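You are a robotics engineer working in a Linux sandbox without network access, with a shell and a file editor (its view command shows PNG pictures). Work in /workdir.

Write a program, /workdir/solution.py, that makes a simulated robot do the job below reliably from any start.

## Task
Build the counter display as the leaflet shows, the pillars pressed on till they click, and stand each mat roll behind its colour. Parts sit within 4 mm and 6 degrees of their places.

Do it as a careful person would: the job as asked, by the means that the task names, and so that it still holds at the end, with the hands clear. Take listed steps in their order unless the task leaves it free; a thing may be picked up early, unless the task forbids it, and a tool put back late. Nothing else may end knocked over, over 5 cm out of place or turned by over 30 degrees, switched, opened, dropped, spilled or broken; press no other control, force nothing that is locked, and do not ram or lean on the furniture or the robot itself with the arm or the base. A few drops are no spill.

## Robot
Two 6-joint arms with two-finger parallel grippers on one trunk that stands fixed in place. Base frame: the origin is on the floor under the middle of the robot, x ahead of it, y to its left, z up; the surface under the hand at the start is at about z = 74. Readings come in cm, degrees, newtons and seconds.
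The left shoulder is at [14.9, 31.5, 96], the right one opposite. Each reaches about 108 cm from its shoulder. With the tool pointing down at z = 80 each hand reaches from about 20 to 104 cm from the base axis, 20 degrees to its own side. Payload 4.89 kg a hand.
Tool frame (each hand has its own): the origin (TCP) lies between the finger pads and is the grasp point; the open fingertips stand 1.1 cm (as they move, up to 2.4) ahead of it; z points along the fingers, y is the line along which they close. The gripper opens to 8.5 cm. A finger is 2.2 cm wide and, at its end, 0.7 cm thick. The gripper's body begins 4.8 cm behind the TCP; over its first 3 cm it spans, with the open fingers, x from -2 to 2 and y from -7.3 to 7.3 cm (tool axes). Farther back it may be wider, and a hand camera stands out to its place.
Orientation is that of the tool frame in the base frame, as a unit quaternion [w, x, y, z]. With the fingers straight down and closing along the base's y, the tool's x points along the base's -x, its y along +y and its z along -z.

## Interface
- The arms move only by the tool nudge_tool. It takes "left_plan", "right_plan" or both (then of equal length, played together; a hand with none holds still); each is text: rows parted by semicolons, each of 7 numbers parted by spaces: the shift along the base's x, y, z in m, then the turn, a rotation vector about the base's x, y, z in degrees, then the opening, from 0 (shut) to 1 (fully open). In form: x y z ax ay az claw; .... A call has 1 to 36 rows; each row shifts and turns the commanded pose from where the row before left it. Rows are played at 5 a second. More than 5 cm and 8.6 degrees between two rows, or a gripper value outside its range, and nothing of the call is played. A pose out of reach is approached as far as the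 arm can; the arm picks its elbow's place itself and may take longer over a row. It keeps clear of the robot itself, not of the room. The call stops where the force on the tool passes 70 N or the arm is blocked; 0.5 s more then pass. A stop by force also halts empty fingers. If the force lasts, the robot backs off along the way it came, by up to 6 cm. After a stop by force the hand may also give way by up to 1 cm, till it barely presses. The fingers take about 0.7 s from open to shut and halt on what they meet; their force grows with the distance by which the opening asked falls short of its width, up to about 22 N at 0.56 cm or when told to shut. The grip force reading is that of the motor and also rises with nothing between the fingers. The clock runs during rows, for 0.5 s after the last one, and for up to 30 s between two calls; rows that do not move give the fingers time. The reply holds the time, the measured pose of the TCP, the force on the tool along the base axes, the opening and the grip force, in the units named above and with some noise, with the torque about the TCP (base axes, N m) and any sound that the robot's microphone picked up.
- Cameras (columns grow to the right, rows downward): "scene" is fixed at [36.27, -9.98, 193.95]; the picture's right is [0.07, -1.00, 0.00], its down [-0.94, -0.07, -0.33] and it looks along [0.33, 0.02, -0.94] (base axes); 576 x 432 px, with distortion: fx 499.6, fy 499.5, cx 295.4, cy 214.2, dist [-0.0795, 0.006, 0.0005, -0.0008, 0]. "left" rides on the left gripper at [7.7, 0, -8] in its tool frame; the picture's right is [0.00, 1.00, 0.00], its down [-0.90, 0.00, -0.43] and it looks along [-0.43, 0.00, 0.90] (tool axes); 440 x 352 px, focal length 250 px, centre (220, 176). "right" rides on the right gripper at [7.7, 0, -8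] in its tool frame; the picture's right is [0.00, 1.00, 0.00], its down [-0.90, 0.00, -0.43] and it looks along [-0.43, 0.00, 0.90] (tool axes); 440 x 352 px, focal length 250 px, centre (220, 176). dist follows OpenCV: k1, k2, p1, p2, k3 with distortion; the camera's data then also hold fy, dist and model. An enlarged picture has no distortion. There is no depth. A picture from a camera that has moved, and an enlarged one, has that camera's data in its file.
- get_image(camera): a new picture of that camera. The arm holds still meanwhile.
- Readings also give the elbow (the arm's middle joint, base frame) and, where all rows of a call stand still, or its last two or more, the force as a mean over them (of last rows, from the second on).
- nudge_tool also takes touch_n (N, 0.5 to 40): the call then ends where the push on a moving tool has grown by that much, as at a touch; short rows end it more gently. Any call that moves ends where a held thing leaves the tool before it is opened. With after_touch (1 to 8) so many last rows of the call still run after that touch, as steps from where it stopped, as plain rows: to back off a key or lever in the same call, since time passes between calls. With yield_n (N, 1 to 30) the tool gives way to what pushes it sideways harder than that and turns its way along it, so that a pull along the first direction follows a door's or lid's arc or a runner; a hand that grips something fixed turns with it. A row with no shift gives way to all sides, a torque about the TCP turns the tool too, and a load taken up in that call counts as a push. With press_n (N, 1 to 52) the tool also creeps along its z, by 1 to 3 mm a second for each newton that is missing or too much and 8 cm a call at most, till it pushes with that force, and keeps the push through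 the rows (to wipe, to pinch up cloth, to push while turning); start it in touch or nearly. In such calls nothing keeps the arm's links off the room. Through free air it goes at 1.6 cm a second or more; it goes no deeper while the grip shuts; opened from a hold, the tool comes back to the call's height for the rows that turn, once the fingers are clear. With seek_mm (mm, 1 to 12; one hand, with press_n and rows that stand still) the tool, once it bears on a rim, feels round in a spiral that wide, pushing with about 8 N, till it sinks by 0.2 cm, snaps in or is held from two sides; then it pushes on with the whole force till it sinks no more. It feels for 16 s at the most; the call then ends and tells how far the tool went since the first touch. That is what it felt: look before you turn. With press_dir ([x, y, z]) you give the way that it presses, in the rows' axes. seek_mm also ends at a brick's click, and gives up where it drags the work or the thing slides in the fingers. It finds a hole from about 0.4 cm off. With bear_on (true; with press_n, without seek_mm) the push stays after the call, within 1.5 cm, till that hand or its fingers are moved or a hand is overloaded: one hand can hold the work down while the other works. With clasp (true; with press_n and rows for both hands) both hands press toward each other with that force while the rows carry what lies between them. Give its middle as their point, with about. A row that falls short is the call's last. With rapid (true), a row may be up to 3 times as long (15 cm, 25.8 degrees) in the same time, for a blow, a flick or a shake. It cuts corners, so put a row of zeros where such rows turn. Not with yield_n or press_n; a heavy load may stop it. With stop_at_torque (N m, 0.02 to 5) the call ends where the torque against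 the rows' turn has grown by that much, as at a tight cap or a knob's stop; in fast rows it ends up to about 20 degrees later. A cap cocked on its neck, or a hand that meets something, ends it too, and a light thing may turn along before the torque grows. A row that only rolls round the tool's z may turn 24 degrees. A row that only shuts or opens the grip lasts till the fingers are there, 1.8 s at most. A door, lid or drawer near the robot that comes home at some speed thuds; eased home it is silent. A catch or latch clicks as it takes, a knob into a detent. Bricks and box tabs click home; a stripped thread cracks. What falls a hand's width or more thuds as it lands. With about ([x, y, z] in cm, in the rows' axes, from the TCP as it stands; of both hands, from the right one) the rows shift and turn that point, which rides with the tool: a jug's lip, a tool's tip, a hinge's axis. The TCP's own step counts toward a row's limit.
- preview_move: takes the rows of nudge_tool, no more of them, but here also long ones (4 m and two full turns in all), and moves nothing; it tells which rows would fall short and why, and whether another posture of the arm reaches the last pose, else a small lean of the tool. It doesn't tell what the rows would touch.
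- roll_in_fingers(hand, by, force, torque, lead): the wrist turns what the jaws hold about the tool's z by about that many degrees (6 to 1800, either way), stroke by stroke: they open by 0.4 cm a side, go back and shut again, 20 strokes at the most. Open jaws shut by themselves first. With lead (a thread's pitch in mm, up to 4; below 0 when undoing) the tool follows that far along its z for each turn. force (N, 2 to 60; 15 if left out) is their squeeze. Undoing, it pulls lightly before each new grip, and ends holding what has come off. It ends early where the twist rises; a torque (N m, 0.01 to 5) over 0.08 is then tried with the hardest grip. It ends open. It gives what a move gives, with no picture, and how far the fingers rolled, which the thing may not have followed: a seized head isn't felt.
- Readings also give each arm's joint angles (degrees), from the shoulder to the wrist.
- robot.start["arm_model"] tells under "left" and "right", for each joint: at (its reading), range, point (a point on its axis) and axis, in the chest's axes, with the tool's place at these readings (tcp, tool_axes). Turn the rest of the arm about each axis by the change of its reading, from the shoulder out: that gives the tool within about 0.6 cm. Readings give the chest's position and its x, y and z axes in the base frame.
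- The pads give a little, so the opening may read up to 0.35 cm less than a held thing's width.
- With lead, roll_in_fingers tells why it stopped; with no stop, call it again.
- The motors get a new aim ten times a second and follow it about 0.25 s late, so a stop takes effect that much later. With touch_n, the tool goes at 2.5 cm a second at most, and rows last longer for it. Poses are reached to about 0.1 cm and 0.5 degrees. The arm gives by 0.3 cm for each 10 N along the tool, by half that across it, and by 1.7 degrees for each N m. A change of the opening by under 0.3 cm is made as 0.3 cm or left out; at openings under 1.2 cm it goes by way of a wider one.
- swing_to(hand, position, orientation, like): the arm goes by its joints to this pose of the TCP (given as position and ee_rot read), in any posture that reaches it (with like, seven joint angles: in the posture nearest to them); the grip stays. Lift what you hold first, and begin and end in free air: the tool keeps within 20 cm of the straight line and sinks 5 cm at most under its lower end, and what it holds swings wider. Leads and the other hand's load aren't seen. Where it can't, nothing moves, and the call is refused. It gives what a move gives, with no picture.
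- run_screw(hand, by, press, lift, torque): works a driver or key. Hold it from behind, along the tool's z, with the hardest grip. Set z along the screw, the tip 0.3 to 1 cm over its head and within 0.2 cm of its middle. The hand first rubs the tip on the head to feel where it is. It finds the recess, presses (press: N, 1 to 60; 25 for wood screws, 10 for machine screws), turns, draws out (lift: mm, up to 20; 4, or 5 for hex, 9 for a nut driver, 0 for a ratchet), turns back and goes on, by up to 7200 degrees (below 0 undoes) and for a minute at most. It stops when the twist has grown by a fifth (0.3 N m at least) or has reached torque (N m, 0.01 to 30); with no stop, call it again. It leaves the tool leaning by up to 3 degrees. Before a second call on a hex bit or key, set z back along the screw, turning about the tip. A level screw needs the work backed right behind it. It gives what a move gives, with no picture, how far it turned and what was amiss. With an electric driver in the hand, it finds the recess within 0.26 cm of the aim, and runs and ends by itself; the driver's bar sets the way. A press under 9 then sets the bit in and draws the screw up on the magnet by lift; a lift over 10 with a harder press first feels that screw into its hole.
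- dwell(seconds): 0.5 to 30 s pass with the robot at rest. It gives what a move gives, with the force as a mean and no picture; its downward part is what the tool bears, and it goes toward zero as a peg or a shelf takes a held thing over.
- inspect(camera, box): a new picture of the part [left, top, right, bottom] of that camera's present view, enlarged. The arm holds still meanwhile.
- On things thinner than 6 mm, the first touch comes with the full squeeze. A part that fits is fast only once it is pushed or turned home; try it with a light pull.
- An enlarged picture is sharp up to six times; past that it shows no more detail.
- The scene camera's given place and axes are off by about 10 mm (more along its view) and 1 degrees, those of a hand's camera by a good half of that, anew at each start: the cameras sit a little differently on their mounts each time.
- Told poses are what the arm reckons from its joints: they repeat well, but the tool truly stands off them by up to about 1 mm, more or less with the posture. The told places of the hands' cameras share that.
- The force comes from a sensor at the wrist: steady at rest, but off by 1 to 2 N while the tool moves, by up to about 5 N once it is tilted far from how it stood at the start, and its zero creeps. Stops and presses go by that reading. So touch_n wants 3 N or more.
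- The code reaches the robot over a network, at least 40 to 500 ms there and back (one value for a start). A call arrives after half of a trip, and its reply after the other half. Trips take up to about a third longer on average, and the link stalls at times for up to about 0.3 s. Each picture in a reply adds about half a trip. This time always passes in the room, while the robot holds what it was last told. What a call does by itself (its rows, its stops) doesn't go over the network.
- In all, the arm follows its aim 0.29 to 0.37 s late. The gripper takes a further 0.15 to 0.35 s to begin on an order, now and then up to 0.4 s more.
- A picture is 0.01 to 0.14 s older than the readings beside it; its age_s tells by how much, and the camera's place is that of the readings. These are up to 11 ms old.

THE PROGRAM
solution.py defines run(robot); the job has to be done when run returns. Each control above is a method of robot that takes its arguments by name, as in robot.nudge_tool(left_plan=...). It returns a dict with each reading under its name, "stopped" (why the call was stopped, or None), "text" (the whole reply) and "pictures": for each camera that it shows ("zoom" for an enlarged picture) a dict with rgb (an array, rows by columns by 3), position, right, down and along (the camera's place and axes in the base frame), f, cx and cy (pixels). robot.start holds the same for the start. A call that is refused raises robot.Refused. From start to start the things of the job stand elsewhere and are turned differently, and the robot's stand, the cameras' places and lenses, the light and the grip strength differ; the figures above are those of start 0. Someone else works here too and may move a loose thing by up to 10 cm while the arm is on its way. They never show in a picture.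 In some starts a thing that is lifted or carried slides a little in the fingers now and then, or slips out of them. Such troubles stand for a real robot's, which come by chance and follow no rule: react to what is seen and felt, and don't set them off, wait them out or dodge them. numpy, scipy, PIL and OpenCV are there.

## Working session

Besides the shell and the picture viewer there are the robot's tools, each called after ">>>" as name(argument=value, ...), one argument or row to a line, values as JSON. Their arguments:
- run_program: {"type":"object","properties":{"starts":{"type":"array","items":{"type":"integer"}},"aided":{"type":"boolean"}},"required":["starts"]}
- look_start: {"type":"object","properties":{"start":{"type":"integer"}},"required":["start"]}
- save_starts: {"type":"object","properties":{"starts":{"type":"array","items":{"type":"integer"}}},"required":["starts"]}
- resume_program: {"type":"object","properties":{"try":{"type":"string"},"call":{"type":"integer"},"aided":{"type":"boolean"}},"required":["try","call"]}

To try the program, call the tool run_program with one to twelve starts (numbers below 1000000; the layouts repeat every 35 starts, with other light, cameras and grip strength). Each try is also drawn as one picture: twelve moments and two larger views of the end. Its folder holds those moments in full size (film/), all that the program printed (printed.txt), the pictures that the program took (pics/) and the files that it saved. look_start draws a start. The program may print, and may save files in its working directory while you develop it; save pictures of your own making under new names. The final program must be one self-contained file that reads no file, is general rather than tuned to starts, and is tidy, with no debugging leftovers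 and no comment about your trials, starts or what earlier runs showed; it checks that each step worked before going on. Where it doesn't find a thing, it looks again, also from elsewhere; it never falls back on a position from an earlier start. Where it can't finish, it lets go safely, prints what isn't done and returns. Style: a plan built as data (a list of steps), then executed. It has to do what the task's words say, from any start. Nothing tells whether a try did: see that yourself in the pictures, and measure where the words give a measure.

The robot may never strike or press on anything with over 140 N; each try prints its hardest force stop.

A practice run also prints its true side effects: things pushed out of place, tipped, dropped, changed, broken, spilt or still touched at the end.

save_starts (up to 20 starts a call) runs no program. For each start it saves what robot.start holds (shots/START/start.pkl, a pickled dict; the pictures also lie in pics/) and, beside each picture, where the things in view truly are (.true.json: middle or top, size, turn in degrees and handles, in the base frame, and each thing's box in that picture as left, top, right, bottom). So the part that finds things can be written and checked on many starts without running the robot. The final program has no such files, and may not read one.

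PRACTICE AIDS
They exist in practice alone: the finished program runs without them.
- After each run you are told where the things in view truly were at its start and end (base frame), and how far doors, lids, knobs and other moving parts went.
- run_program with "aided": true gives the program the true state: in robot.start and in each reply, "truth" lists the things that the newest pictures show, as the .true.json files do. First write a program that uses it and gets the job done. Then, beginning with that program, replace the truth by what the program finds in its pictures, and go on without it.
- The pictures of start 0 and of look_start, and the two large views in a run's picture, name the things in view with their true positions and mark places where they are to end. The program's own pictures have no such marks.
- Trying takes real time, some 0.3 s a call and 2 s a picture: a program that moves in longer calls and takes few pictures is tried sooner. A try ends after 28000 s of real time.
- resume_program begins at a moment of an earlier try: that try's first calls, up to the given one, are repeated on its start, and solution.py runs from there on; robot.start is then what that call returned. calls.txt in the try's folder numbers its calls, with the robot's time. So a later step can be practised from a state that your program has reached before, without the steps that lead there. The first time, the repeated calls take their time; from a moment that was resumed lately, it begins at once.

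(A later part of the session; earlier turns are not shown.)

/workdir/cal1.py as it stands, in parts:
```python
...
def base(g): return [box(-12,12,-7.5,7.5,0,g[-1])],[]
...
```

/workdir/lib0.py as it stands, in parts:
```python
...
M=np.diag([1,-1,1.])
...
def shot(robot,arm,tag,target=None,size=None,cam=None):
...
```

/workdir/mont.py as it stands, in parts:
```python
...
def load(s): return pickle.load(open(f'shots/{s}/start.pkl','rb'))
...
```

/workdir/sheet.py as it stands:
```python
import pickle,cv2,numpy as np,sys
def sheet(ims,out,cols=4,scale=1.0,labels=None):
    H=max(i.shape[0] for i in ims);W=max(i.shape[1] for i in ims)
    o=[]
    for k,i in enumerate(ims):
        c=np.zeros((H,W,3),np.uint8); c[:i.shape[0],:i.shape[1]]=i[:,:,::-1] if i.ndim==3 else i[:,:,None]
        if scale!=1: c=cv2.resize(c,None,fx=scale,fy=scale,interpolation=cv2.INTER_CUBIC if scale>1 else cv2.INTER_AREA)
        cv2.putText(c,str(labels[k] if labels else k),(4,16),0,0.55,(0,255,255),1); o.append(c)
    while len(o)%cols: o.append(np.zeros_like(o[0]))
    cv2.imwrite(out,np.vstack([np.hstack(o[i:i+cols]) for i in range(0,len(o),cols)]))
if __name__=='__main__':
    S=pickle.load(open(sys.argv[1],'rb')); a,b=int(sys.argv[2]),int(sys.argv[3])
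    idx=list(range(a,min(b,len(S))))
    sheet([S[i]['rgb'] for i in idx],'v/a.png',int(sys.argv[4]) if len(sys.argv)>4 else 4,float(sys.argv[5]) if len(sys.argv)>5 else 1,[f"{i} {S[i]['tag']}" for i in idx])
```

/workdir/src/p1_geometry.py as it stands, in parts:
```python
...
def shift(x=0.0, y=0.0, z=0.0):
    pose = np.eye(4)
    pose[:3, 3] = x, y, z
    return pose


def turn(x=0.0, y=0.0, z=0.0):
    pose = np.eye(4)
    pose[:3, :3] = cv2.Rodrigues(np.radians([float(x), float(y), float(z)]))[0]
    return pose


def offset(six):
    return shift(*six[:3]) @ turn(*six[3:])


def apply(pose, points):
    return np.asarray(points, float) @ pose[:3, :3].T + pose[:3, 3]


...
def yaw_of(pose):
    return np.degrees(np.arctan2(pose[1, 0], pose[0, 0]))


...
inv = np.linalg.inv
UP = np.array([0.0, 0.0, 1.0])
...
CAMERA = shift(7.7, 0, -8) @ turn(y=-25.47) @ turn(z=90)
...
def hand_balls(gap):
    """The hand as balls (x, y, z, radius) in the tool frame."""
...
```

View /workdir/v/a.png

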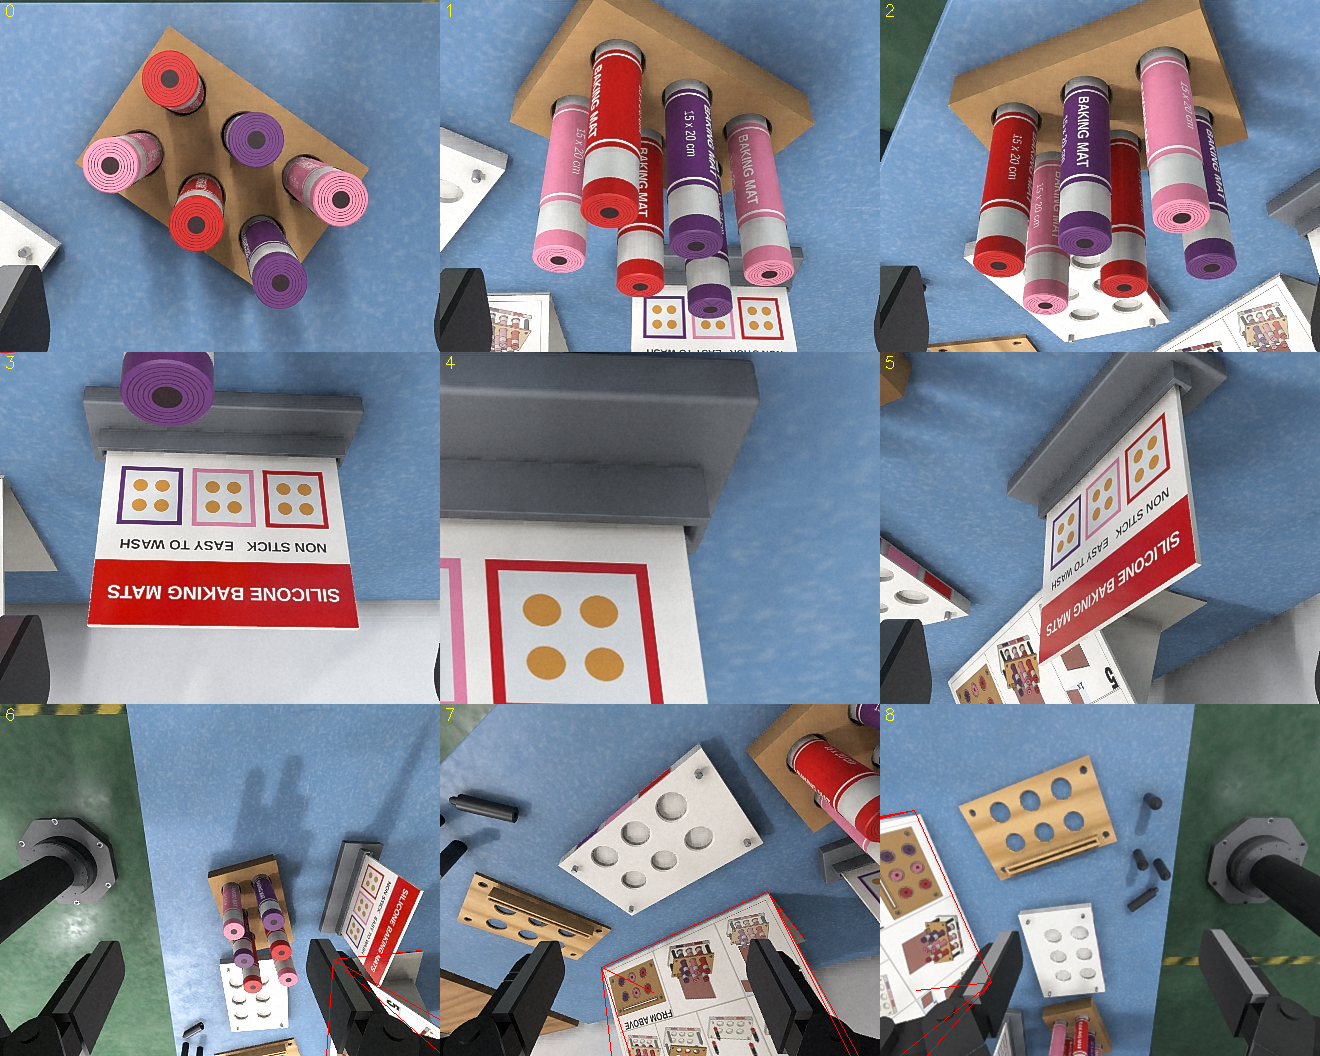

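```bash
cd /workdir && cat > src/p2_things.py <<'E'


# ---------------------------------------------------------------- the things

TABLE_TOP = 74.0
TABLE, FLOOR, WHITE, DARK, WOOD, RED, PINK, PURPLE = (1 << bit for bit in range(8))


@dataclass
class Solid:
    """A box, or a rod along z. Where it has colours, its outline is looked for in pictures."""
    pose: np.ndarray
    half: np.ndarray
    colours: int
    is_rod: bool = False

    def corners(self):
        x, y, z = self.half
        if self.is_rod:
            rim = x * circle(32)
        else:
            rim = np.array([(x, y, 0), (-x, y, 0), (-x, -y, 0), (x, -y, 0)])
        return apply(self.pose, np.vstack([rim - z * UP, rim + z * UP]))

    def gap(self, points):
        """The signed distance of points from the surface."""
        local = np.abs((points - self.pose[:3, 3]) @ self.pose[:3, :3])
        if self.is_rod:
            local[..., 0], local[..., 1] = np.hypot(local[..., 0], local[..., 1]), 0
        over = local - self.half
        return np.linalg.norm(np.maximum(over, 0), axis=-1) + np.minimum(over.max(-1), 0)

    def entry(self, eye, points, margin):
        """Where the rays from the eye (0) through points (1) enter; infinite where they miss."""
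        start = (eye - self.pose[:3, 3]) @ self.pose[:3, :3]
        way = (points - eye) @ self.pose[:3, :3] + 1e-9
        planes = np.stack([(sign * (self.half + margin) - start) / way for sign in (-1, 1)])
        near, far = planes.min(0).max(1), planes.max(0).min(1)
        hit = (near < far) & (far > 0)
        if self.is_rod:
            closest = np.clip(-(way[:, :2] @ start[:2]) / (way[:, :2] ** 2).sum(1), near, far)
            hit &= np.hypot(*(start[:2] + closest[:, None] * way[:, :2]).T) < self.half[0] + margin
        return np.where(hit, near, np.inf)

    def balls(self):
        radius = self.half.min()
        axes = [np.linspace(-h, h, int(np.ceil(h)) + 1) for h in self.half - radius]
        centres = apply(self.pose, np.stack(np.meshgrid(*axes), -1).reshape(-1, 3))
        return np.column_stack([centres, np.full(len(centres), radius)])


def circle(count):
    angles = np.arange(count) * 2 * np.pi / count
    return np.column_stack([np.cos(angles), np.sin(angles), 0 * angles])


def block(length, width, low, high, colours=0, y=0.0):
    return Solid(shift(0, y, (low + high) / 2), np.array([length, width, high - low]) / 2, colours)


def rod(radius, low, high, colours=0, x=0.0, y=0.0):
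    half = np.array([radius, radius, (high - low) / 2])
    return Solid(shift(x, y, (low + high) / 2), half, colours, True)


def leaf(side, colours=0):
    """One of the two boards of the leaflet's stand."""
    return Solid(shift(0, 4.75 * side, 13.25) @ turn(x=20 * side), np.array([21, 0.15, 14.1]), colours)


# Each thing's origin is the middle of its underside; its front is towards -y.
STUDS = [(x, y) for x in (-10.4, 10.4) for y in (-5.7, 5.7)]
COLUMNS = {"red roll": -5.8, "pink roll": 0.0, "purple roll": 5.8}
ROWS = (-4.2, 1.6)
RECESSES = [(x, y) for x in COLUMNS.values() for y in ROWS]
SLOT = 5.7
SHAPES = {
    "base": [block(24, 15, 0, 2, WHITE | RED | PINK | PURPLE)] + [rod(0.4, 2, 3, 0, *at) for at in STUDS],
    "pillar": [rod(1.0, 0, 6, DARK), rod(0.5, 6, 7.0, DARK)],
    "deck": [block(24, 15, 0, 0.6, WOOD), block(18.1, 1.5, 0.6, 2.6, WOOD, SLOT)],
    "card": [block(17, 0.4, 0, 15, WHITE | RED)] + [block(17, 0.02, 11, 15, RED, y) for y in (-0.2, 0.2)],
    "roll holder": [block(19, 12.8, 0, 3.2, WOOD)],
    "card holder": [block(20, 7, 0, 1.6), block(18.1, 1.5, 1.6, 3.4)],
    "leaflet": [leaf(-1, WHITE), leaf(1)],
    **{kind: [rod(1.6, 0, 15), rod(1.6, 0, 1.2, colour), rod(1.6, 3.75, 11.25, colour),
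              rod(1.6, 13.8, 15, colour)] for kind, colour in zip(COLUMNS, (RED, PINK, PURPLE))},
}
HOLES = {"deck": [rod(1.78, 0, 0.45, WOOD, *at) for at in RECESSES]}


@dataclass(eq=False)
class Thing:
    kind: str
    pose: np.ndarray

    def solids(self, shapes=SHAPES):
        return [Solid(self.pose @ s.pose, s.half, s.colours, s.is_rod) for s in shapes.get(self.kind, [])]

    def corners(self):
        return np.vstack([solid.corners() for solid in self.solids()])

    def middle(self):
        return self.solids()[0].pose[:3, 3]

    def gap(self, points):
        return np.min([solid.gap(points) for solid in self.solids()], axis=0)
E
cat > src/p3_vision.py <<'E'


# ---------------------------------------------------------------- pictures

TABLE_COLOUR = np.array([120, 150, 180], np.float32)
HUES = [(TABLE, -0.22, 0.18), (FLOOR, -0.27, -0.21), (WHITE, 0.02, -0.03), (WOOD, 0.22, -0.32),
        (RED, 1.0, -0.08), (PINK, 0.45, 0.13), (PURPLE, 0.4, 0.45), (PURPLE, 0.8, 0.7)]


def white_balance(colour, usual):
    """The gains that give the table its known colour; the usual ones where it hardly shows."""
    red, green, blue = colour.transpose(2, 0, 1)
    table = (blue > 1.2 * red) & (blue > 1.07 * green) & (green > 1.06 * red) & (blue > 80)
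    return TABLE_COLOUR / np.median(colour[table], axis=0) if table.mean() > 0.15 else usual


def colour_labels(colour):
    red, green, blue = np.log(colour + 6).transpose(2, 0, 1)
    misfit = [(red - green - a) ** 2 + (blue - green - b) ** 2 for _, a, b in HUES]
    labels = np.array([hue[0] for hue in HUES], np.uint8)[np.argmin(misfit, axis=0)]
    light = colour.mean(2)
    labels[(labels == WHITE) & (light < 110)] = DARK
    labels[(labels & (TABLE | FLOOR) > 0) & (light < 50)] = DARK
    return labels


class Picture:
    """A hand camera's picture: its colours, their labels and the camera's pose."""

    def __init__(self, shot, pose, gains):
        self.pose, self.focal = pose, shot["f"]
        self.centre = np.array([shot["cx"], shot["cy"]]) - 0.5
        self.size = np.array(shot["rgb"].shape[1::-1])
        colour = cv2.GaussianBlur(np.float32(shot["rgb"]), (0, 0), 0.7)
        self.gains = white_balance(colour, gains)
        self.colour = colour * self.gains
        self.labels = colour_labels(self.colour)

    def project(self, points):
        local = (points - self.pose[:3, 3]) @ self.pose[:3, :3]
        depth = np.maximum(local[..., 2], 0.5)
        return self.focal * local[..., :2] / depth[..., None] + self.centre, depth

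    def read(self, image, pixels, mode=cv2.INTER_NEAREST):
        return cv2.remap(image, np.float32(pixels), None, mode, borderValue=0)

    def blot(self, balls):
        """Takes the labels off what these balls cover."""
        pixels, depth = self.project(balls[:, :3])
        for pixel, far, radius in zip(pixels, depth, balls[:, 3]):
            if far > radius + 1:
                stretch = np.hypot(1, np.linalg.norm(pixel - self.centre) / self.focal)
                reach = int((radius * stretch + 0.25) * self.focal / far)
                cv2.circle(self.labels, np.int32(pixel).tolist(), reach, 0, -1)

    def labels_without(self, things):
        labels = self.labels.copy()
        for solid in (s for thing in things for s in thing.solids()):
            pixels, depth = self.project(solid.corners())
            if depth.min() > 1:
                hull = cv2.convexHull(np.int32(pixels + 0.5))
                cv2.fillConvexPoly(labels, hull, 0)
                cv2.polylines(labels, [hull], True, 0, 3)
        return labels


# ---------------------------------------------------------------- searching the table

CELL = 0.5
GRID = np.stack(np.meshgrid(np.arange(48, 135, CELL), np.arange(-66, 66, CELL), indexing="ij"), -1)


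def at_height(flat, height):
    return np.concatenate([flat, np.full(flat.shape[:-1] + (1,), TABLE_TOP + height)], -1)


class Evidence:
    """How far pictures agree that a place has a colour, leaving out what is known already."""

    def __init__(self, pictures, known):
        self.views = [(picture, picture.labels_without(known)) for picture in pictures]
        self.layers = {}

    def share(self, height, colours):
        if height not in self.layers:
            points = at_height(GRID, height)
            self.layers[height] = np.stack([p.read(labels, p.project(points)[0]) for p, labels in self.views])
        labels = self.layers[height]
        return np.float32(((labels & colours > 0).sum(0) + 0.2) / ((labels > 0).sum(0) + 0.4))

    def search(self, kind, rest, layers, yaws):
        """The best place for a thing that rests so: its sections filled, their surroundings not."""
        reach = np.abs(Thing(kind, rest).corners()[:, :2]).max() * 1.3 + 2
        steps = np.arange(-int(reach / CELL), int(reach / CELL) + 1) * CELL
        window = np.stack(np.meshgrid(steps, steps, indexing="ij"), -1)
        shares = [(self.share(h, c), 1 - self.share(h, c | FLOOR)) for h, c in layers]
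        best = (-np.inf, None)
        for yaw in yaws:
            thing, score = Thing(kind, shift(z=TABLE_TOP) @ turn(z=yaw) @ rest), 0
            for (height, _), maps in zip(layers, shares):
                points = at_height(window, height)
                gap = thing.gap(points)
                for hole in thing.solids(HOLES):
                    gap = np.maximum(gap, 1.0 - np.hypot(*(points - hole.pose[:3, 3])[..., :2].T).T + 0.9)
                for share, region in zip(maps, (gap < 0.1, (gap > 0.4) & (gap < 1.4))):
                    score = score + cv2.filter2D(share, -1, np.float32(region / region.sum()))
            cell = np.unravel_index(score.argmax(), score.shape)
            if score[cell] / len(layers) - 1 > best[0]:
                best = score[cell] / len(layers) - 1, Thing(kind, shift(*GRID[cell]) @ thing.pose)
        return best


# ---------------------------------------------------------------- fitting outlines

def outline(picture, solid):
    """Points on a solid's outline and the outward directions there in the picture."""
    corners = solid.corners()
    pixels, depth = picture.project(corners)
    if depth.min() < 1:
        return np.zeros((0, 3)), np.zeros((0, 2))
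    first = cv2.convexHull(np.float32(pixels), returnPoints=False)[:, 0]
    second = np.roll(first, -1)
    sides = pixels[second] - pixels[first]
    lengths = np.hypot(*sides.T) + 1e-9
    ends = np.cumsum(lengths)
    along = np.linspace(0, ends[-1], int(np.clip(ends[-1] / 6, 20, 800)), endpoint=False)
    side = np.searchsorted(ends, along)
    left = ((ends[side] - along) / lengths[side])[:, None]
    points = corners[first[side]] * left + corners[second[side]] * (1 - left)
    return points, (sides[:, ::-1] * [1, -1] / lengths[:, None])[side]


def hole_outline(picture, hole):
    """Points on the rim of what shows through a hole, and the directions into it."""
    corners = hole.corners()
    rims = picture.project(corners)[0].reshape(2, -1, 2)
    tangents = (np.roll(rims, -1, 1) - np.roll(rims, 1, 1)).reshape(-1, 2)
    normals = tangents[:, ::-1] * [1, -1] / (np.hypot(*tangents.T)[:, None] + 1e-9)
    normals *= np.sign((normals * (rims.mean(1, keepdims=True) - rims).reshape(-1, 2)).sum(1))[:, None]
    eye, local = apply(inv(hole.pose), picture.pose[:3, 3]), apply(inv(hole.pose), corners)
    opposite = local + (eye - local) * (2 * local[:, 2:] / (local[:, 2:] - eye[2]))
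    shows = np.hypot(*opposite[:, :2].T) < hole.half[0]
    return corners[shows], normals[shows]


def expected_edges(picture, thing, scene):
    """The points of a thing's outline that should show: point, direction and inner colours."""
    eye, parts = picture.pose[:3, 3], []
    own = thing.solids()
    around = [solid for other in scene if other is not thing for solid in other.solids()]
    rims = [(s, s, *outline(picture, s)) for s in own if s.colours]
    rims += [(own[0], hole, *hole_outline(picture, hole)) for hole in thing.solids(HOLES)]
    for owner, rim, points, normals in rims:
        pixels = picture.project(points)[0]
        inside = ((pixels > 3) & (pixels < picture.size - 4)).all(1)
        parts += [np.column_stack([points, normals, np.full((len(points), 2), [
            rim.colours, next(k for k, s in enumerate(own) if s is owner)])])[inside]]
    edges = np.vstack(parts)
    edges = edges[::len(edges) // 400 + 1]
    points, normals, colours, owners = edges[:, :3], edges[:, 3:5], np.uint8(edges[:, 5]), edges[:, 6]
    pixels, depth = picture.project(points)
    beside = points + (normals @ picture.pose[:3, :2].T) * (3 * depth / picture.focal)[:, None]
    shows = np.ones(len(points), bool)
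    for k, solid in enumerate(own + around):
        hidden = solid.entry(eye, points, -0.06 if k < len(own) else 0.1) < 1 - 0.3 / depth
        alike = np.isfinite(solid.entry(eye, beside, 0)) & (colours & solid.colours == solid.colours)
        shows &= (owners == k) | ~(hidden | (alike & (solid.colours > 0)))
    return points[shows], normals[shows], colours[shows]


def measure_edges(picture, points, normals, colours, span):
    """How many pixels outward of each point its edge lies: NaN if none, nothing if unseen."""
    pixels, depth = picture.project(points)
    reach = np.maximum(span * picture.focal / depth, 2.0)
    steps = np.arange(-int(2 * reach.max()) - 6, int(2 * reach.max()) + 7) / 2
    lines = pixels[:, None] + steps[:, None] * normals[:, None]
    across = (normals[:, ::-1] * [1, -1])[:, None]
    profile = sum(picture.read(picture.colour, lines + k * across, cv2.INTER_LINEAR) for k in (-1, 0, 1))
    labels = picture.read(picture.labels, lines)
    slope = np.linalg.norm(profile[:, 6:-4] - profile[:, 4:-6], axis=2) / 3
    inner, outer = labels[:, :-10], labels[:, 10:]
    steps = steps[5:-5]
    step_out = (inner & colours[:, None] > 0) & (outer & colours[:, None] == 0) & (outer > 0)
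    peak = (slope >= np.roll(slope, 1, 1)) & (slope >= np.roll(slope, -1, 1)) & (slope > 5)
    merit = np.sqrt(slope) * step_out * peak * np.maximum(1 - (steps / reach[:, None]) ** 2, 0)
    best, row = merit.argmax(1).clip(1, len(steps) - 2), np.arange(len(points))
    before, top, after = (slope[row, best + k] for k in (-1, 0, 1))
    offsets = steps[best] + 0.25 * (before - after) / np.minimum(before - 2 * top + after, -1e-6)
    middle = len(steps) // 2
    seen = (inner[:, middle] > 0) & (outer[:, middle] > 0)
    return np.where(merit[row, best] > 0, offsets, np.nan), seen


class Freedom:
    """One unknown motion that things or cameras share, each about its own pivot."""

    def __init__(self, movers, spread, pivots=None):
        self.movers, self.spread = movers, np.array(spread, float)
        pivots = pivots or [mover.pose for mover in movers]
        self.pivots = [inv(mover.pose) @ pivot for mover, pivot in zip(movers, pivots)]
        self.amount = np.zeros(6)

    def effect(self, mover, points, pulls):
        if mover not in self.movers:
            return np.zeros((len(points), 6))
        frame = mover.pose @ self.pivots[self.movers.index(mover)]
        twist = np.radians(np.cross(points - frame[:3, 3], pulls))
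        return np.hstack([pulls @ frame[:3, :3], twist @ frame[:3, :3]]) * self.spread

    def move(self, amount):
        self.amount += amount
        for mover, pivot in zip(self.movers, self.pivots):
            mover.pose = mover.pose @ pivot @ offset(amount * self.spread) @ inv(pivot)


def sliding(things, spread=2.0, lift=0.0):
    """The freedom of things that may shift and turn together on the table."""
    pivot = shift(*things[0].middle())
    return Freedom(things, [spread, spread, lift, 0, 0, 8 * spread], [pivot] * len(things))


def fit(pictures, things, freedoms, scene, spans):
    """Moves things and cameras within their freedoms till the outlines lie on the edges seen."""
    for span in spans:
        effects, errors, weights = [np.zeros((0, 6 * len(freedoms)))], [np.zeros(0)], [np.zeros(0)]
        for picture in pictures:
            for thing in things:
                points, normals, colours = expected_edges(picture, thing, scene)
                if len(points) < 5:
                    continue
                offsets = measure_edges(picture, points, normals, colours, span)[0]
                found = np.isfinite(offsets)
                points, normals, offsets = points[found], normals[found], offsets[found]
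                pixels, depth = picture.project(points)
                slant = -((pixels - picture.centre) * normals).sum(1) / picture.focal
                pulls = np.column_stack([normals, slant]) @ picture.pose[:3, :3].T
                noise = np.hypot(0.4 * depth / picture.focal, max(0.015, (span - 0.2) / 4))
                effect = np.hstack([f.effect(thing, points, pulls) - f.effect(picture, points, pulls)
                                    for f in freedoms])
                effects.append(effect / noise[:, None])
                errors.append(offsets * depth / picture.focal / noise)
                weights.append(np.full(len(points), min(1, 30 / (len(points) + 1))))
        effect, error, weight = np.vstack(effects), np.concatenate(errors), np.concatenate(weights)
        moved = np.concatenate([f.amount for f in freedoms])
        step = np.zeros(len(moved))
        for tolerance in (8, 4, 2, 1.5, 1.5):
            trusted = effect.T * weight / (1 + ((error - effect @ step) / tolerance) ** 2) ** 2
            step = np.linalg.solve(trusted @ effect + np.eye(len(step)), trusted @ error - moved)
        for freedom, amount in zip(freedoms, step.reshape(-1, 6)):
            freedom.move(amount)


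def support(pictures, thing, scene, span=0.15):
    """The share of a thing's outline that is seen where it is expected."""
    found = expected = 0
    for picture in pictures:
        points, normals, colours = expected_edges(picture, thing, scene)
        if len(points):
            offsets, seen = measure_edges(picture, points, normals, colours, span)
            found, expected = found + np.isfinite(offsets[seen]).sum(), expected + seen.sum()
    return found / (expected + 5)
E
sed -i 's/^from scipy.optimize import least_squares\n//' src/p1_geometry.py; sed -i '/least_squares/d' src/p1_geometry.py
cat > dev.py <<'E'
import glob,pickle,time,numpy as np,cv2
from sheet import sheet
np.set_printoptions(precision=2,suppress=True,linewidth=170)
exec(''.join(open(f).read() for f in sorted(glob.glob('/workdir/src/p*.py'))))
STARTS=(1,2,3,5,6,9,10,11,14,17,18,22)
def told(shot):
    T=np.eye(4); u,_,v=np.linalg.svd(np.column_stack([shot['right'],shot['down'],shot['along']])); T[:3,:3]=u@v; T[:3,3]=shot['position']; return T
def dataset(s):
    S=pickle.load(open(f'/workdir/runs/008_start{s}/shots.pkl','rb')); P=[]
    for side in('right','left'):
        q=[p for p in S if p['side']==side]
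        off=np.mean([(told(p)@inv(CAMERA))[:3,3]-p['p'] for p in q],0)
        for p in q:
            cam=shift(*-off)@told(p); pic=Picture(p,cam,np.ones(3,np.float32)); pic.side=side; pic.tag=p['tag']; pic.rgb=p['rgb']; pic.told=cam.copy()
            b=hand_balls(p['gap']); b[:,:3]=apply(cam@inv(CAMERA),b[:,:3]); pic.blot(b); P.append(pic)
    T={(t['name'],tuple(t['centre'])):t for p in S for t in p['truth']}
    return P,list(T.values())
PAL=np.zeros((256,3),np.uint8)
for k,c in zip((TABLE,FLOOR,WHITE,DARK,WOOD,RED,PINK,PURPLE),((90,130,220),(0,120,0),(255,255,255),(60,60,60),(220,160,60),(255,0,0),(255,150,200),(130,0,200))): PAL[k]=c
def overlay(pic,things,scene,span=.15,scale=1):
    im=cv2.resize(pic.rgb,None,fx=scale,fy=scale,interpolation=cv2.INTER_CUBIC)
    for t in things:
        if t.kind=='card holder': continue
        P,N,C=expected_edges(pic,t,scene)
        if not len(P): continue
        o,seen=measure_edges(pic,P,N,C,span)
        for u,a,b in zip(pic.project(P)[0],o,seen):
            cv2.circle(im,tuple(np.int32((u+.5)*scale).tolist()),1,(0,255,0) if np.isfinite(a) else (255,0,255) if b else (255,255,0),-1)
    return im
E
cat > t1.py <<'E'
from dev import *
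ims=[]
for s in (1,17,6):
    P,T=dataset(s)
    ims+=[PAL[P[i].labels] for i in (0,3,8,11)]
sheet(ims,'v/a.png',4,.9)
E
python3 t1.py
```

```text
(no output)
```

View /workdir/v/a.png

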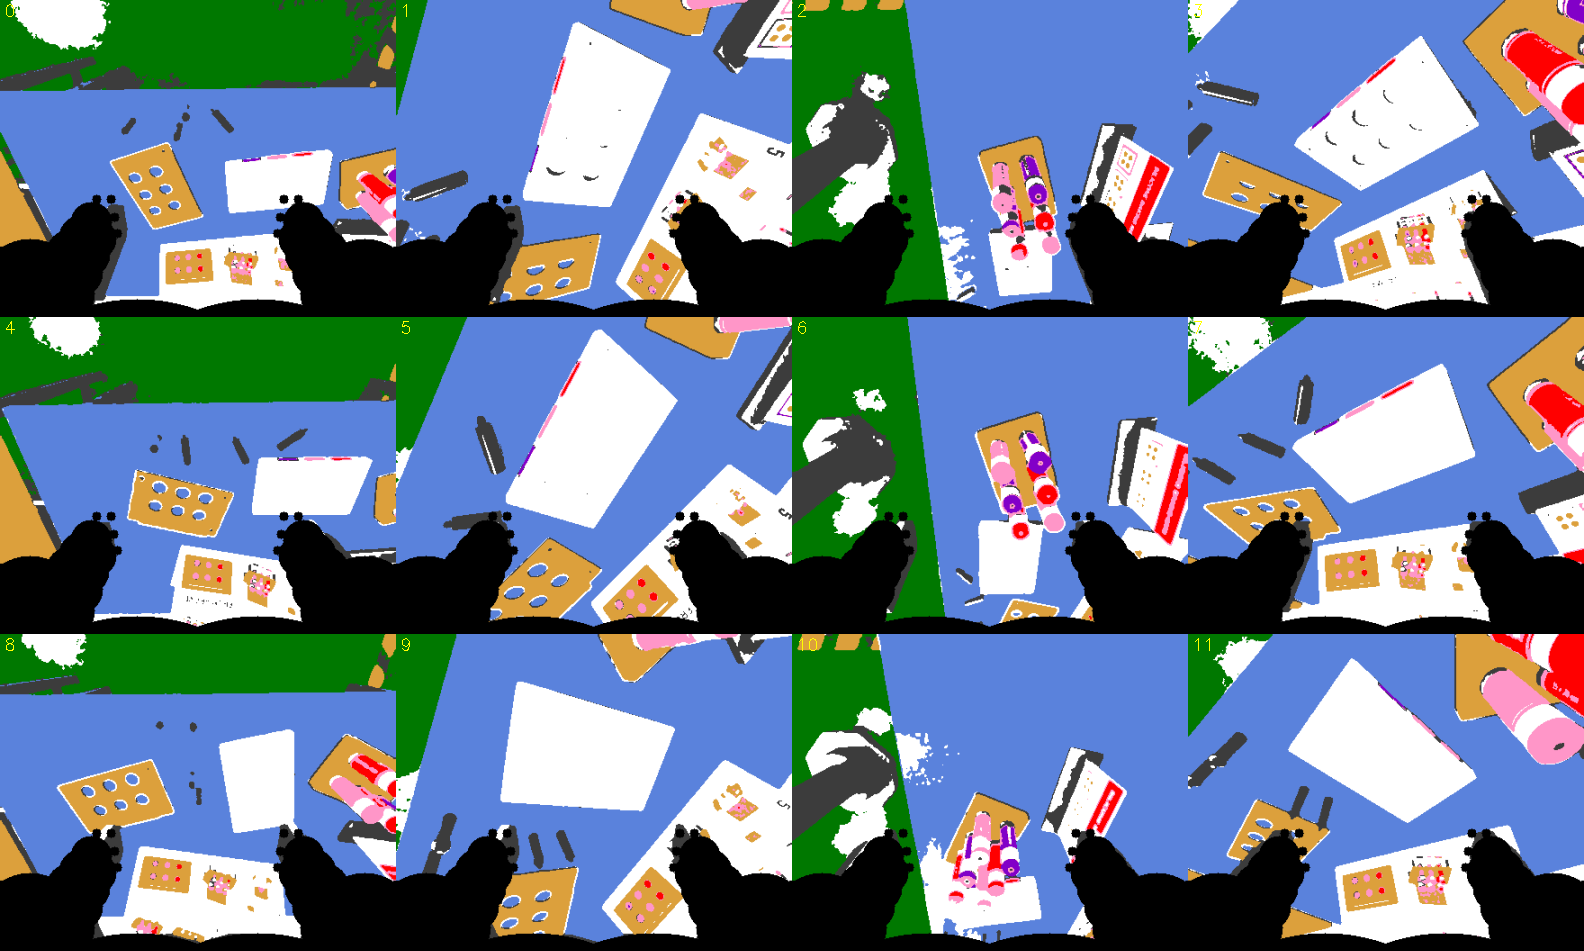

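```bash
cd /workdir && python3 - <<'E'
s=open('src/p3_vision.py').read()
s=s.replace('''    light = colour.mean(2)
    labels[(labels == WHITE) & (light < 110)] = DARK
    labels[(labels & (TABLE | FLOOR) > 0) & (light < 50)] = DARK
''','''    light, blueness = colour.mean(2), blue - red
    labels[(labels == WHITE) & (blueness > 0.08) & (light < 215)] = TABLE
    labels[(labels & (WHITE | TABLE) > 0) & (light < 112 - 115 * blueness.clip(0, 0.5))] = DARK
''')
s=s.replace('''    def blot(self, balls):''','''    def blot(self, balls, margin):''').replace("(radius * stretch + 0.25) * self.focal","(radius + margin) * stretch * self.focal")
s=s.replace('''                    gap = np.maximum(gap, 1.0 - np.hypot(*(points - hole.pose[:3, 3])[..., :2].T).T + 0.9)
''','''                    off_centre = np.linalg.norm((points - hole.pose[:3, 3])[..., :2], axis=-1)
                    gap = np.maximum(gap, hole.half[0] - off_centre)
''')
s+='''

# ---------------------------------------------------------------- finding things

ALL_ROUND, HALF_ROUND = np.arange(0, 360, 6), np.arange(0, 180, 6)
ROUGH, FINE = (1.2, 0.8, 0.5, 0.3), (0.5, 0.3, 0.2, 0.15)


def lying(radius, length):
    return shift(-length / 2, 0, radius) @ turn(y=90)


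# For each kind the ways it may rest: its pose, the sections that give it away, the turns to try.
RESTS = {
    "base": [(np.eye(4), [(1.8, WHITE)], HALF_ROUND)],
    "deck": [(np.eye(4), [(0.5, WOOD)], ALL_ROUND)],
    "roll holder": [(np.eye(4), [(3.0, WOOD)], HALF_ROUND)],
    "card": [(shift(z=1.6), [(13.1, RED), (16.1, RED)], np.arange(-180, 0, 4))],
    "leaflet": [(np.eye(4), [(h, WHITE | WOOD | PINK) for h in (0.5, 6, 12)], np.arange(-135, -44, 4))],
    "pillar": [(np.eye(4), [(h, DARK) for h in (1.0, 3.0, 5.5)], [0]),
               (lying(1.0, 7.0), [(1.0, DARK)], np.arange(0, 360, 12))],
    **{kind: [(shift(z=0.6), [(15.4, colour)], [0]),
              (lying(1.6, 15.0), [(1.6, colour | WHITE)], np.arange(0, 180, 8))]
       for kind, colour in zip(COLUMNS, (RED, PINK, PURPLE))},
}


def find(kind, pictures, known, rests=None):
    """The thing of this kind that the pictures show best besides the known ones, and how well."""
    evidence, best = Evidence(pictures, known), (0.0, None)
    for rest in rests or RESTS[kind]:
        score, thing = evidence.search(kind, *rest)
        if score > 0.25:
            fit(pictures, [thing], [sliding([thing])], known, ROUGH)
            best = max(best, (score * support(pictures, thing, known, 0.4), thing), key=lambda b: b[0])
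    return best


def face_front(base, pictures):
    """Turns the model of the base so that its recesses lie where their rims show."""
    rims = np.vstack([1.7 * circle(24) + (x, y, 1.9) for x, y in RECESSES])

    def brightness(pose):
        values = []
        for picture in pictures:
            pixels = picture.project(apply(pose, rims)[None])[0]
            light = picture.read(picture.colour, pixels, cv2.INTER_LINEAR).mean(2)
            values.append(light[picture.read(picture.labels, pixels) & (WHITE | DARK) > 0])
        return np.concatenate(values).mean()

    base.pose = min(base.pose, base.pose @ turn(z=180), key=brightness)
'''
open('src/p3_vision.py','w').write(s)
s=open('dev.py').read().replace('pic.blot(b)','pic.blot(b,0.7)'); open('dev.py','w').write(s)
E
cat > t2.py <<'E'
from dev import *
import sys
NAMES={'base':'display base','deck':'hole deck','card':'header card','pillar':'pillar','roll holder':'roll holder','leaflet':'leaflet'}
def err(t,T):
    c=t.middle() if t.kind not in('pillar','leaflet') else apply(t.pose,[0,0,3.55 if t.kind=='pillar' else 13])
    q=min((x for x in T if x['name']==NAMES.get(t.kind,'mat roll')),key=lambda x:np.hypot(*(c-x['centre'])[:2]),default=None)
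    if q is None: return '?'
    d=np.hypot(*(c-q['centre'])[:2]); 
    if t.kind=='pillar':
        ly=abs(t.pose[2,2])<.5
        a=0 if not ly else np.degrees(np.arctan2(t.pose[1,2],t.pose[0,2]))-q['yaw']
        if ly!=(q['tilt']>45): return f'{d:.1f}WRONG'
    elif t.kind in COLUMNS: a=0 if t.pose[2,2]>.5 else 90
    else: a=yaw_of(t.pose)-q['yaw']
    m=180 if t.kind=='roll holder' else 360
    a=(a+m/2)%m-m/2
    return f'{d:.1f}'+(f'/{a:.0f}' if abs(a)>1.5 else '')
if __name__=='__main__':
  for s in (map(int,sys.argv[1:]) if len(sys.argv)>1 else STARTS):
    P,T=dataset(s); V=[p for p in P if p.tag=='survey']; known=[]; o=[]; t0=time.time()
    for kind in list(COLUMNS)*2+['card','leaflet','base','deck','roll holder']+['pillar']*5:
        sc,t=find(kind,V,known)
        if t is None: o.append(f'{kind[:4]} -'); continue
        if kind=='base': face_front(t,V)
        known.append(t); o.append(f'{kind[:4]} {sc:.2f} {err(t,T)}')
        if kind=='card': known.append(Thing('card holder',t.pose@shift(z=-1.6)))
    print(s,f'{time.time()-t0:.0f}s',' | '.join(o))
    pickle.dump([(t.kind,t.pose) for t in known],open(f'v/known{s}.pkl','wb'))
E
python3 t2.py
```

```text
1 5s red  0.26 0.1 | pink 0.38 0.4 | purp 0.33 0.2 | red  0.19 0.2 | pink 0.36 0.1 | purp 0.20 0.2 | card 0.26 0.5 | leaf - | base 0.49 0.6 | deck 0.37 0.8 | roll 0.33 0.2 | pill 0.29 0.8/173 | pill 0.18 0.6/-10 | pill 0.16 1.0 | pill 0.16 1.0 | pill 0.17 1.0
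2 5s red  0.23 0.4 | pink 0.30 0.3 | purp 0.26 0.4 | red  0.18 0.4 | pink 0.17 0.4 | purp 0.21 0.5 | card 0.24 0.2/-2 | leaf - | base 0.41 0.2 | deck 0.54 0.4 | roll 0.33 0.4 | pill 0.39 0.4 | pill 0.38 0.6 | pill 0.37 0.5 | pill 0.33 0.2 | pill 0.18 0.6
3 5s red  0.10 1.2 | pink 0.11 1.1 | purp 0.15 1.0 | red  0.10 1.1 | pink 0.12 1.7 | purp - | card 0.12 0.4/4 | leaf - | base 0.26 1.1 | deck 0.43 0.9 | roll 0.08 63.0/20 | pill 0.39 0.5 | pill 0.33 0.7 | pill 0.40 0.4 | pill 0.40 0.4 | pill 0.18 0.6
5 5s red  0.15 0.6 | pink 0.30 0.3 | purp 0.14 0.1 | red  0.17 0.3 | pink 0.26 0.7 | purp - | card 0.28 0.8 | leaf - | base 0.45 0.4 | deck 0.74 0.1 | roll 0.27 0.0 | pill 0.48 0.3/-179 | pill 0.48 0.3 | pill 0.39 0.4/2 | pill 0.38 44.6/169 | pill 0.36 0.3
6 5s red  0.22 0.6 | pink 0.02 30.1 | purp 0.13 0.2 | red  0.10 0.8 | pink 0.03 0.8 | purp 0.18 0.3 | card 0.14 0.7/-7 | leaf - | base 0.27 1.0 | deck 0.24 1.1 | roll 0.02 53.9/3 | pill 0.14 2.3WRONG | pill 0.13 0.3 | pill 0.19 0.5 | pill 0.09 0.9 | pill 0.11 0.5
9 5s red  0.20 0.6 | pink 0.32 0.7 | purp 0.33 0.7 | red  0.18 0.5 | pink 0.26 0.7 | purp 0.14 0.7 | card 0.19 1.0/-5 | leaf - | base 0.33 0.1 | deck 0.36 0.8/-2 | roll 0.11 1.1 | pill 0.14 1.0 | pill 0.19 1.0 | pill 0.13 44.2/-19 | pill 0.23 45.6/-47 | pill 0.13 1.0
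10 5s red  0.26 0.2 | pink 0.32 0.1 | purp 0.17 0.5 | red  0.17 0.3 | pink 0.31 0.3 | purp 0.15 0.3 | card 0.33 0.2 | leaf - | base 0.46 0.7 | deck 0.39 0.6 | roll 0.27 0.3 | pill 0.28 0.6 | pill 0.22 0.5 | pill 0.21 0.1/13 | pill 0.20 44.3/-134 | pill 0.19 0.6
11 5s red  0.21 0.2 | pink 0.26 0.2 | purp 0.24 0.4 | red  0.19 0.8 | pink 0.25 0.4 | purp 0.18 0.4 | card 0.25 0.3/-3 | leaf - | base 0.40 0.5 | deck 0.72 0.3 | roll 0.24 0.3 | pill 0.53 0.1 | pill 0.43 0.6/178 | pill 0.47 0.1 | pill 0.42 0.1 | pill 0.29 0.3
14 5s red  0.30 0.3 | pink 0.44 0.3 | purp 0.28 0.4 | red  0.27 0.4 | pink 0.28 0.6 | purp 0.17 0.4 | card 0.28 0.6 | leaf - | base 0.35 0.2 | deck 0.37 0.5/2 | roll 0.32 0.4 | pill 0.35 0.3 | pill 0.31 0.6 | pill 0.23 0.2/-179 | pill 0.28 0.2/11 | pill 0.17 0.5
17 5s red  0.32 0.2 | pink 0.33 0.3 | purp 0.24 0.2 | red  0.24 0.3 | pink 0.32 0.2 | purp 0.02 1.1 | card 0.25 0.9 | leaf - | base 0.49 0.3 | deck 0.41 0.2 | roll 0.38 0.1 | pill 0.42 0.4/-178 | pill 0.33 0.7/-176 | pill 0.29 0.4/180 | pill 0.18 0.5 | pill 0.18 37.6WRONG
18 5s red  0.11 0.9 | pink 0.20 0.5 | purp 0.13 0.6 | red  0.08 0.7 | pink 0.09 3.2 | purp 0.15 0.6 | card 0.16 0.3 | leaf - | base 0.32 1.3 | deck 0.24 0.7 | roll 0.23 0.8 | pill 0.34 0.4 | pill 0.30 1.1 | pill 0.27 0.2 | pill 0.26 0.9 | pill 0.18 0.4
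22 4s red  0.10 0.9 | pink 0.15 0.3 | purp 0.22 1.2 | red  0.18 1.1 | pink 0.17 0.9 | purp - | card - | leaf - | base 0.57 0.2 | deck 0.75 0.2 | roll 0.22 0.3/2 | pill 0.46 0.1 | pill 0.46 0.4 | pill 0.50 0.4 | pill 0.39 0.4 | pill 0.20 43.1WRONG
```

```bash
cd /workdir && cat > t3.py <<'E'
from t2 import *
def mount(pics): return Freedom(pics,[.6,.6,.6,.6,.6,.6])
def calibrated(s,verbose=False):
    P,T=dataset(s); V=[p for p in P if p.tag=='survey']
    base=find('base',V,[])[1]
    sides=[[p for p in P if p.side==k] for k in('right','left')]
    F=[mount(q) for q in sides]
    fit(P,[base],F+[sliding([base])],[base],(2,1.5,1,.7,.5,.3))
    face_front(base,P)
    deck=find('deck',P,[base])[1]
    known=[base,deck]
    fit(P,known,F+[sliding([base]),sliding([deck])],known,(.5,.3,.2,.15))
    if verbose:
        print(s,'mount',F[0].amount*.6,F[1].amount*.6,err(base,T),err(deck,T),'sup',np.array([support([p],base,known) for p in P]))
        o=[]
        for p in P:
            b=Thing('base',base.pose.copy()); fit([p],[b],[sliding([b])],[b],(.3,.2,.15)); o.append(np.r_[(b.pose-base.pose)[:2,3],yaw_of(b.pose)-yaw_of(base.pose)])
        o=np.array(o)[[p.tag=='cal' for p in P]]; print('   per-view rms',np.sqrt((o**2).mean(0)),'max',abs(o).max(0))
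        for q in sides:
            b=Thing('base',base.pose.copy()); d=Thing('deck',deck.pose.copy()); old=[p.pose for p in q]; M=mount(q)
            fit(q,[b,d],[M,sliding([b],lift=.5),sliding([d],lift=.5)],[b,d],(.3,.2,.15,.15)); print('   own',(b.pose-base.pose)[:3,3],(d.pose-deck.pose)[:3,3],M.amount*.6,end='')
            for p,x in zip(q,old): p.pose=x
        print()
    return P,T,known
if __name__=='__main__':
    for s in STARTS: calibrated(s,True)
E
python3 t3.py
```

```text
1 mount [-0.46 -0.01 -0.35  0.25 -0.26  0.36] [ 0.33 -0.44 -0.02 -0.08 -0.37  0.66] 0.1 0.0 sup [0.9  0.85 0.94 0.95 0.95 0.94 0.94 0.76 0.19 0.91 0.77 0.93 0.95 0.95]
   per-view rms [0.02 0.08 0.03] max [0.03 0.23 0.04]
   own [-0.    0.01  0.04] [0.01 0.01 0.07] [-0.01 -0.   -0.04 -0.04  0.02 -0.05]   own [ 0.03 -0.05 -0.12] [ 0.01 -0.02 -0.1 ] [ 0.03 -0.05  0.1   0.   -0.04 -0.01]
2 mount [ 0.02 -0.01  1.38 -0.39 -0.2   0.15] [-0.51 -0.22  0.37  0.08  0.24 -0.21] 0.1 0.2 sup [0.84 0.87 0.93 0.93 0.95 0.95 0.95 0.86 0.71 0.91 0.91 0.95 0.94 0.94]
   per-view rms [0.04 0.06 0.05] max [0.07 0.13 0.09]
   own [-0.03 -0.03  0.03] [-0.06  0.    0.05] [ 0.03  0.04 -0.01  0.03 -0.04 -0.01]   own [0.03 0.1  0.13] [ 0.35 -0.03 -0.14] [-0.04  0.15 -0.02  0.13  0.09 -0.14]
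3 mount [-0.04 -0.29 -0.24  0.33  0.05  0.63] [ 0.69 -0.09  0.92  0.43  0.38  0.34] 0.1 0.1 sup [0.89 0.72 0.93 0.94 0.95 0.95 0.95 0.89 0.78 0.89 0.95 0.95 0.95 0.95]
   per-view rms [0.03 0.02 0.04] max [0.06 0.04 0.08]
   own [-0.03 -0.    0.02] [0.   0.   0.09] [ 0.    0.01 -0.03 -0.    0.   -0.05]   own [ 0.04  0.   -0.05] [ 0.28 -0.23 -0.24] [-0.01  0.04  0.06  0.09  0.01 -0.07]
5 mount [ 0.54 -0.23 -0.8  -0.34 -0.58  0.27] [-0.38  0.12 -0.89  0.09 -0.08  0.97] 0.1 0.4 sup [0.88 0.79 0.91 0.95 0.95 0.95 0.95 0.85 0.64 0.94 0.94 0.93 0.95 0.94]
   per-view rms [0.04 0.05 0.04] max [0.06 0.08 0.06]
   own [ 0.   -0.03 -0.07] [-0.08  0.16  0.25] [ 0.06 -0.02  0.05  0.02 -0.08 -0.  ]   own [0.02 0.07 0.08] [-0.03  0.28  0.53] [ 0.06  0.1  -0.07  0.07 -0.06 -0.21]
6 mount [-0.1   0.3  -0.86 -0.71 -0.06  0.47] [ 0.21  0.24  0.82 -0.52 -0.52 -0.21] 0.0 0.1 sup [0.89 0.92 0.94 0.86 0.95 0.94 0.95 0.74 0.26 0.86 0.89 0.87 0.95 0.95]
   per-view rms [0.03 0.08 0.07] max [0.06 0.19 0.09]
   own [-0.05  0.06  0.01] [-0.01  0.08  0.33] [ 0.    0.09 -0.08  0.05  0.03 -0.21]   own [ 0.04 -0.04 -0.03] [0.08 0.11 0.  ] [ 0.01  0.01  0.04  0.06 -0.01 -0.12]
9 mount [ 0.47  0.48 -0.88 -0.02  0.25 -0.46] [-0.16  0.35  0.44 -0.4   0.2  -0.31] 0.1 0.1 sup [0.84 0.   0.   0.95 0.87 0.95 0.95 0.89 0.56 0.91 0.67 0.94 0.95 0.94]
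   per-view rms [0.03 0.06 0.05] max [0.06 0.1  0.1 ]
   own [-0.    0.03  0.07] [-0.01 -0.    0.1 ] [-0.    0.01 -0.05 -0.04  0.   -0.03]   own [ 0.02 -0.06 -0.14] [-0.01 -0.03 -0.12] [ 0.02 -0.03  0.09  0.02 -0.03  0.1 ]
10 mount [-0.15  0.63  0.74  0.23 -0.13 -0.17] [ 0.07 -0.61  0.21 -0.11  0.18 -0.45] 0.1 0.1 sup [0.87 0.82 0.94 0.93 0.94 0.92 0.94 0.88 0.78 0.91 0.95 0.94 0.95 0.94]
   per-view rms [0.06 0.07 0.1 ] max [0.08 0.15 0.17]
   own [ 0.07 -0.03 -0.08] [-0.02 -0.01 -0.11] [-0.01 -0.02  0.07  0.02  0.01  0.13]   own [-0.    0.07 -0.09] [ 0.04  0.02 -0.22] [ 0.01  0.01  0.17  0.03 -0.01  0.07]
11 mount [-0.04  0.27  0.66  0.32 -0.23 -0.76] [-0.31  0.14  0.27  0.56 -0.15 -0.84] 0.1 0.1 sup [0.84 0.73 0.92 0.93 0.95 0.95 0.95 0.55 0.56 0.92 0.49 0.54 0.9  0.76]
   per-view rms [0.08 0.14 0.28] max [0.17 0.31 0.62]
   own [ 0.   -0.02  0.12] [-0.04  0.02  0.11] [-0.02  0.03 -0.07 -0.03  0.02  0.  ]   own [-0.21 -0.12 -0.05] [-0.18 -0.31 -0.  ] [-0.1  -0.23 -0.34 -0.25  0.18  0.43]
14 mount [ 0.18 -0.14 -0.22  0.58 -0.05  0.08] [-0.39 -0.05  0.18  0.04 -0.   -0.37] 0.1 0.1 sup [0.89 0.89 0.93 0.95 0.95 0.95 0.95 0.74 0.22 0.89 0.94 0.95 0.95 0.94]
   per-view rms [0.03 0.02 0.05] max [0.05 0.05 0.1 ]
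   own [-0.02  0.   -0.01] [ 0.05  0.   -0.02] [ 0.01 -0.01  0.   -0.   -0.01 -0.09]   own [-0.02  0.02  0.14] [-0.05 -0.01 -0.02] [ 0.    0.02 -0.08 -0.05 -0.02  0.08]
17 mount [-0.12  0.18  0.72  0.05 -0.48  0.45] [-0.27 -0.05 -0.63  0.13  0.23 -0.06] 0.1 0.2 sup [0.85 0.85 0.91 0.94 0.94 0.95 0.95 0.71 0.68 0.91 0.72 0.93 0.95 0.94]
   per-view rms [0.03 0.1  0.04] max [0.04 0.27 0.05]
   own [0.01 0.02 0.  ] [-0.01  0.04  0.05] [-0.04 -0.    0.01 -0.02  0.05  0.01]   own [ 0.01 -0.04 -0.07] [ 0.22 -0.18 -0.22] [ 0.03  0.02  0.04  0.08 -0.03 -0.04]
18 mount [ 0.17 -0.36 -1.32  0.53 -0.43  0.27] [ 0.8  -0.43  0.98  0.16 -0.24  0.66] 0.1 0.2 sup [0.87 0.8  0.94 0.95 0.93 0.95 0.95 0.85 0.25 0.92 0.76 0.95 0.95 0.95]
   per-view rms [0.08 0.08 0.14] max [0.15 0.2  0.25]
   own [-0.03  0.08 -0.16] [0.07 0.1  0.07] [-0.09  0.03  0.08  0.05  0.11 -0.19]   own [-0.   -0.05  0.11] [-0.21  0.03  0.23] [ 0.   -0.06 -0.17 -0.1  -0.02  0.  ]
22 mount [-0.13  0.36  0.78  0.22 -0.05 -0.02] [ 0.47 -0.03 -0.93 -0.26  0.09 -0.11] 0.0 0.2 sup [0.82 0.79 0.92 0.95 0.95 0.95 0.94 0.89 0.84 0.93 0.95 0.95 0.95 0.94]
   per-view rms [0.02 0.02 0.05] max [0.05 0.04 0.08]
   own [ 0.04  0.01 -0.11] [-0.03  0.08 -0.  ] [-0.03 -0.03  0.11  0.02  0.04  0.09]   own [-0.04  0.03  0.13] [ 0.06 -0.11 -0.06] [-0.02  0.07 -0.12  0.04  0.03  0.07]
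```

```bash
cd /workdir && cat > t4.py <<'E'
from t3 import *
ims=[]
P,T,K=calibrated(11); ims+=[overlay(P[i],K,K,scale=1.5) for i in (10,11)]
P,T,K=calibrated(5); ims+=[overlay(P[i],K,K,scale=1.5) for i in (1,2)]
sheet(ims,'v/a.png',2,1)
E
python3 t4.py
```

```text
(no output)
```

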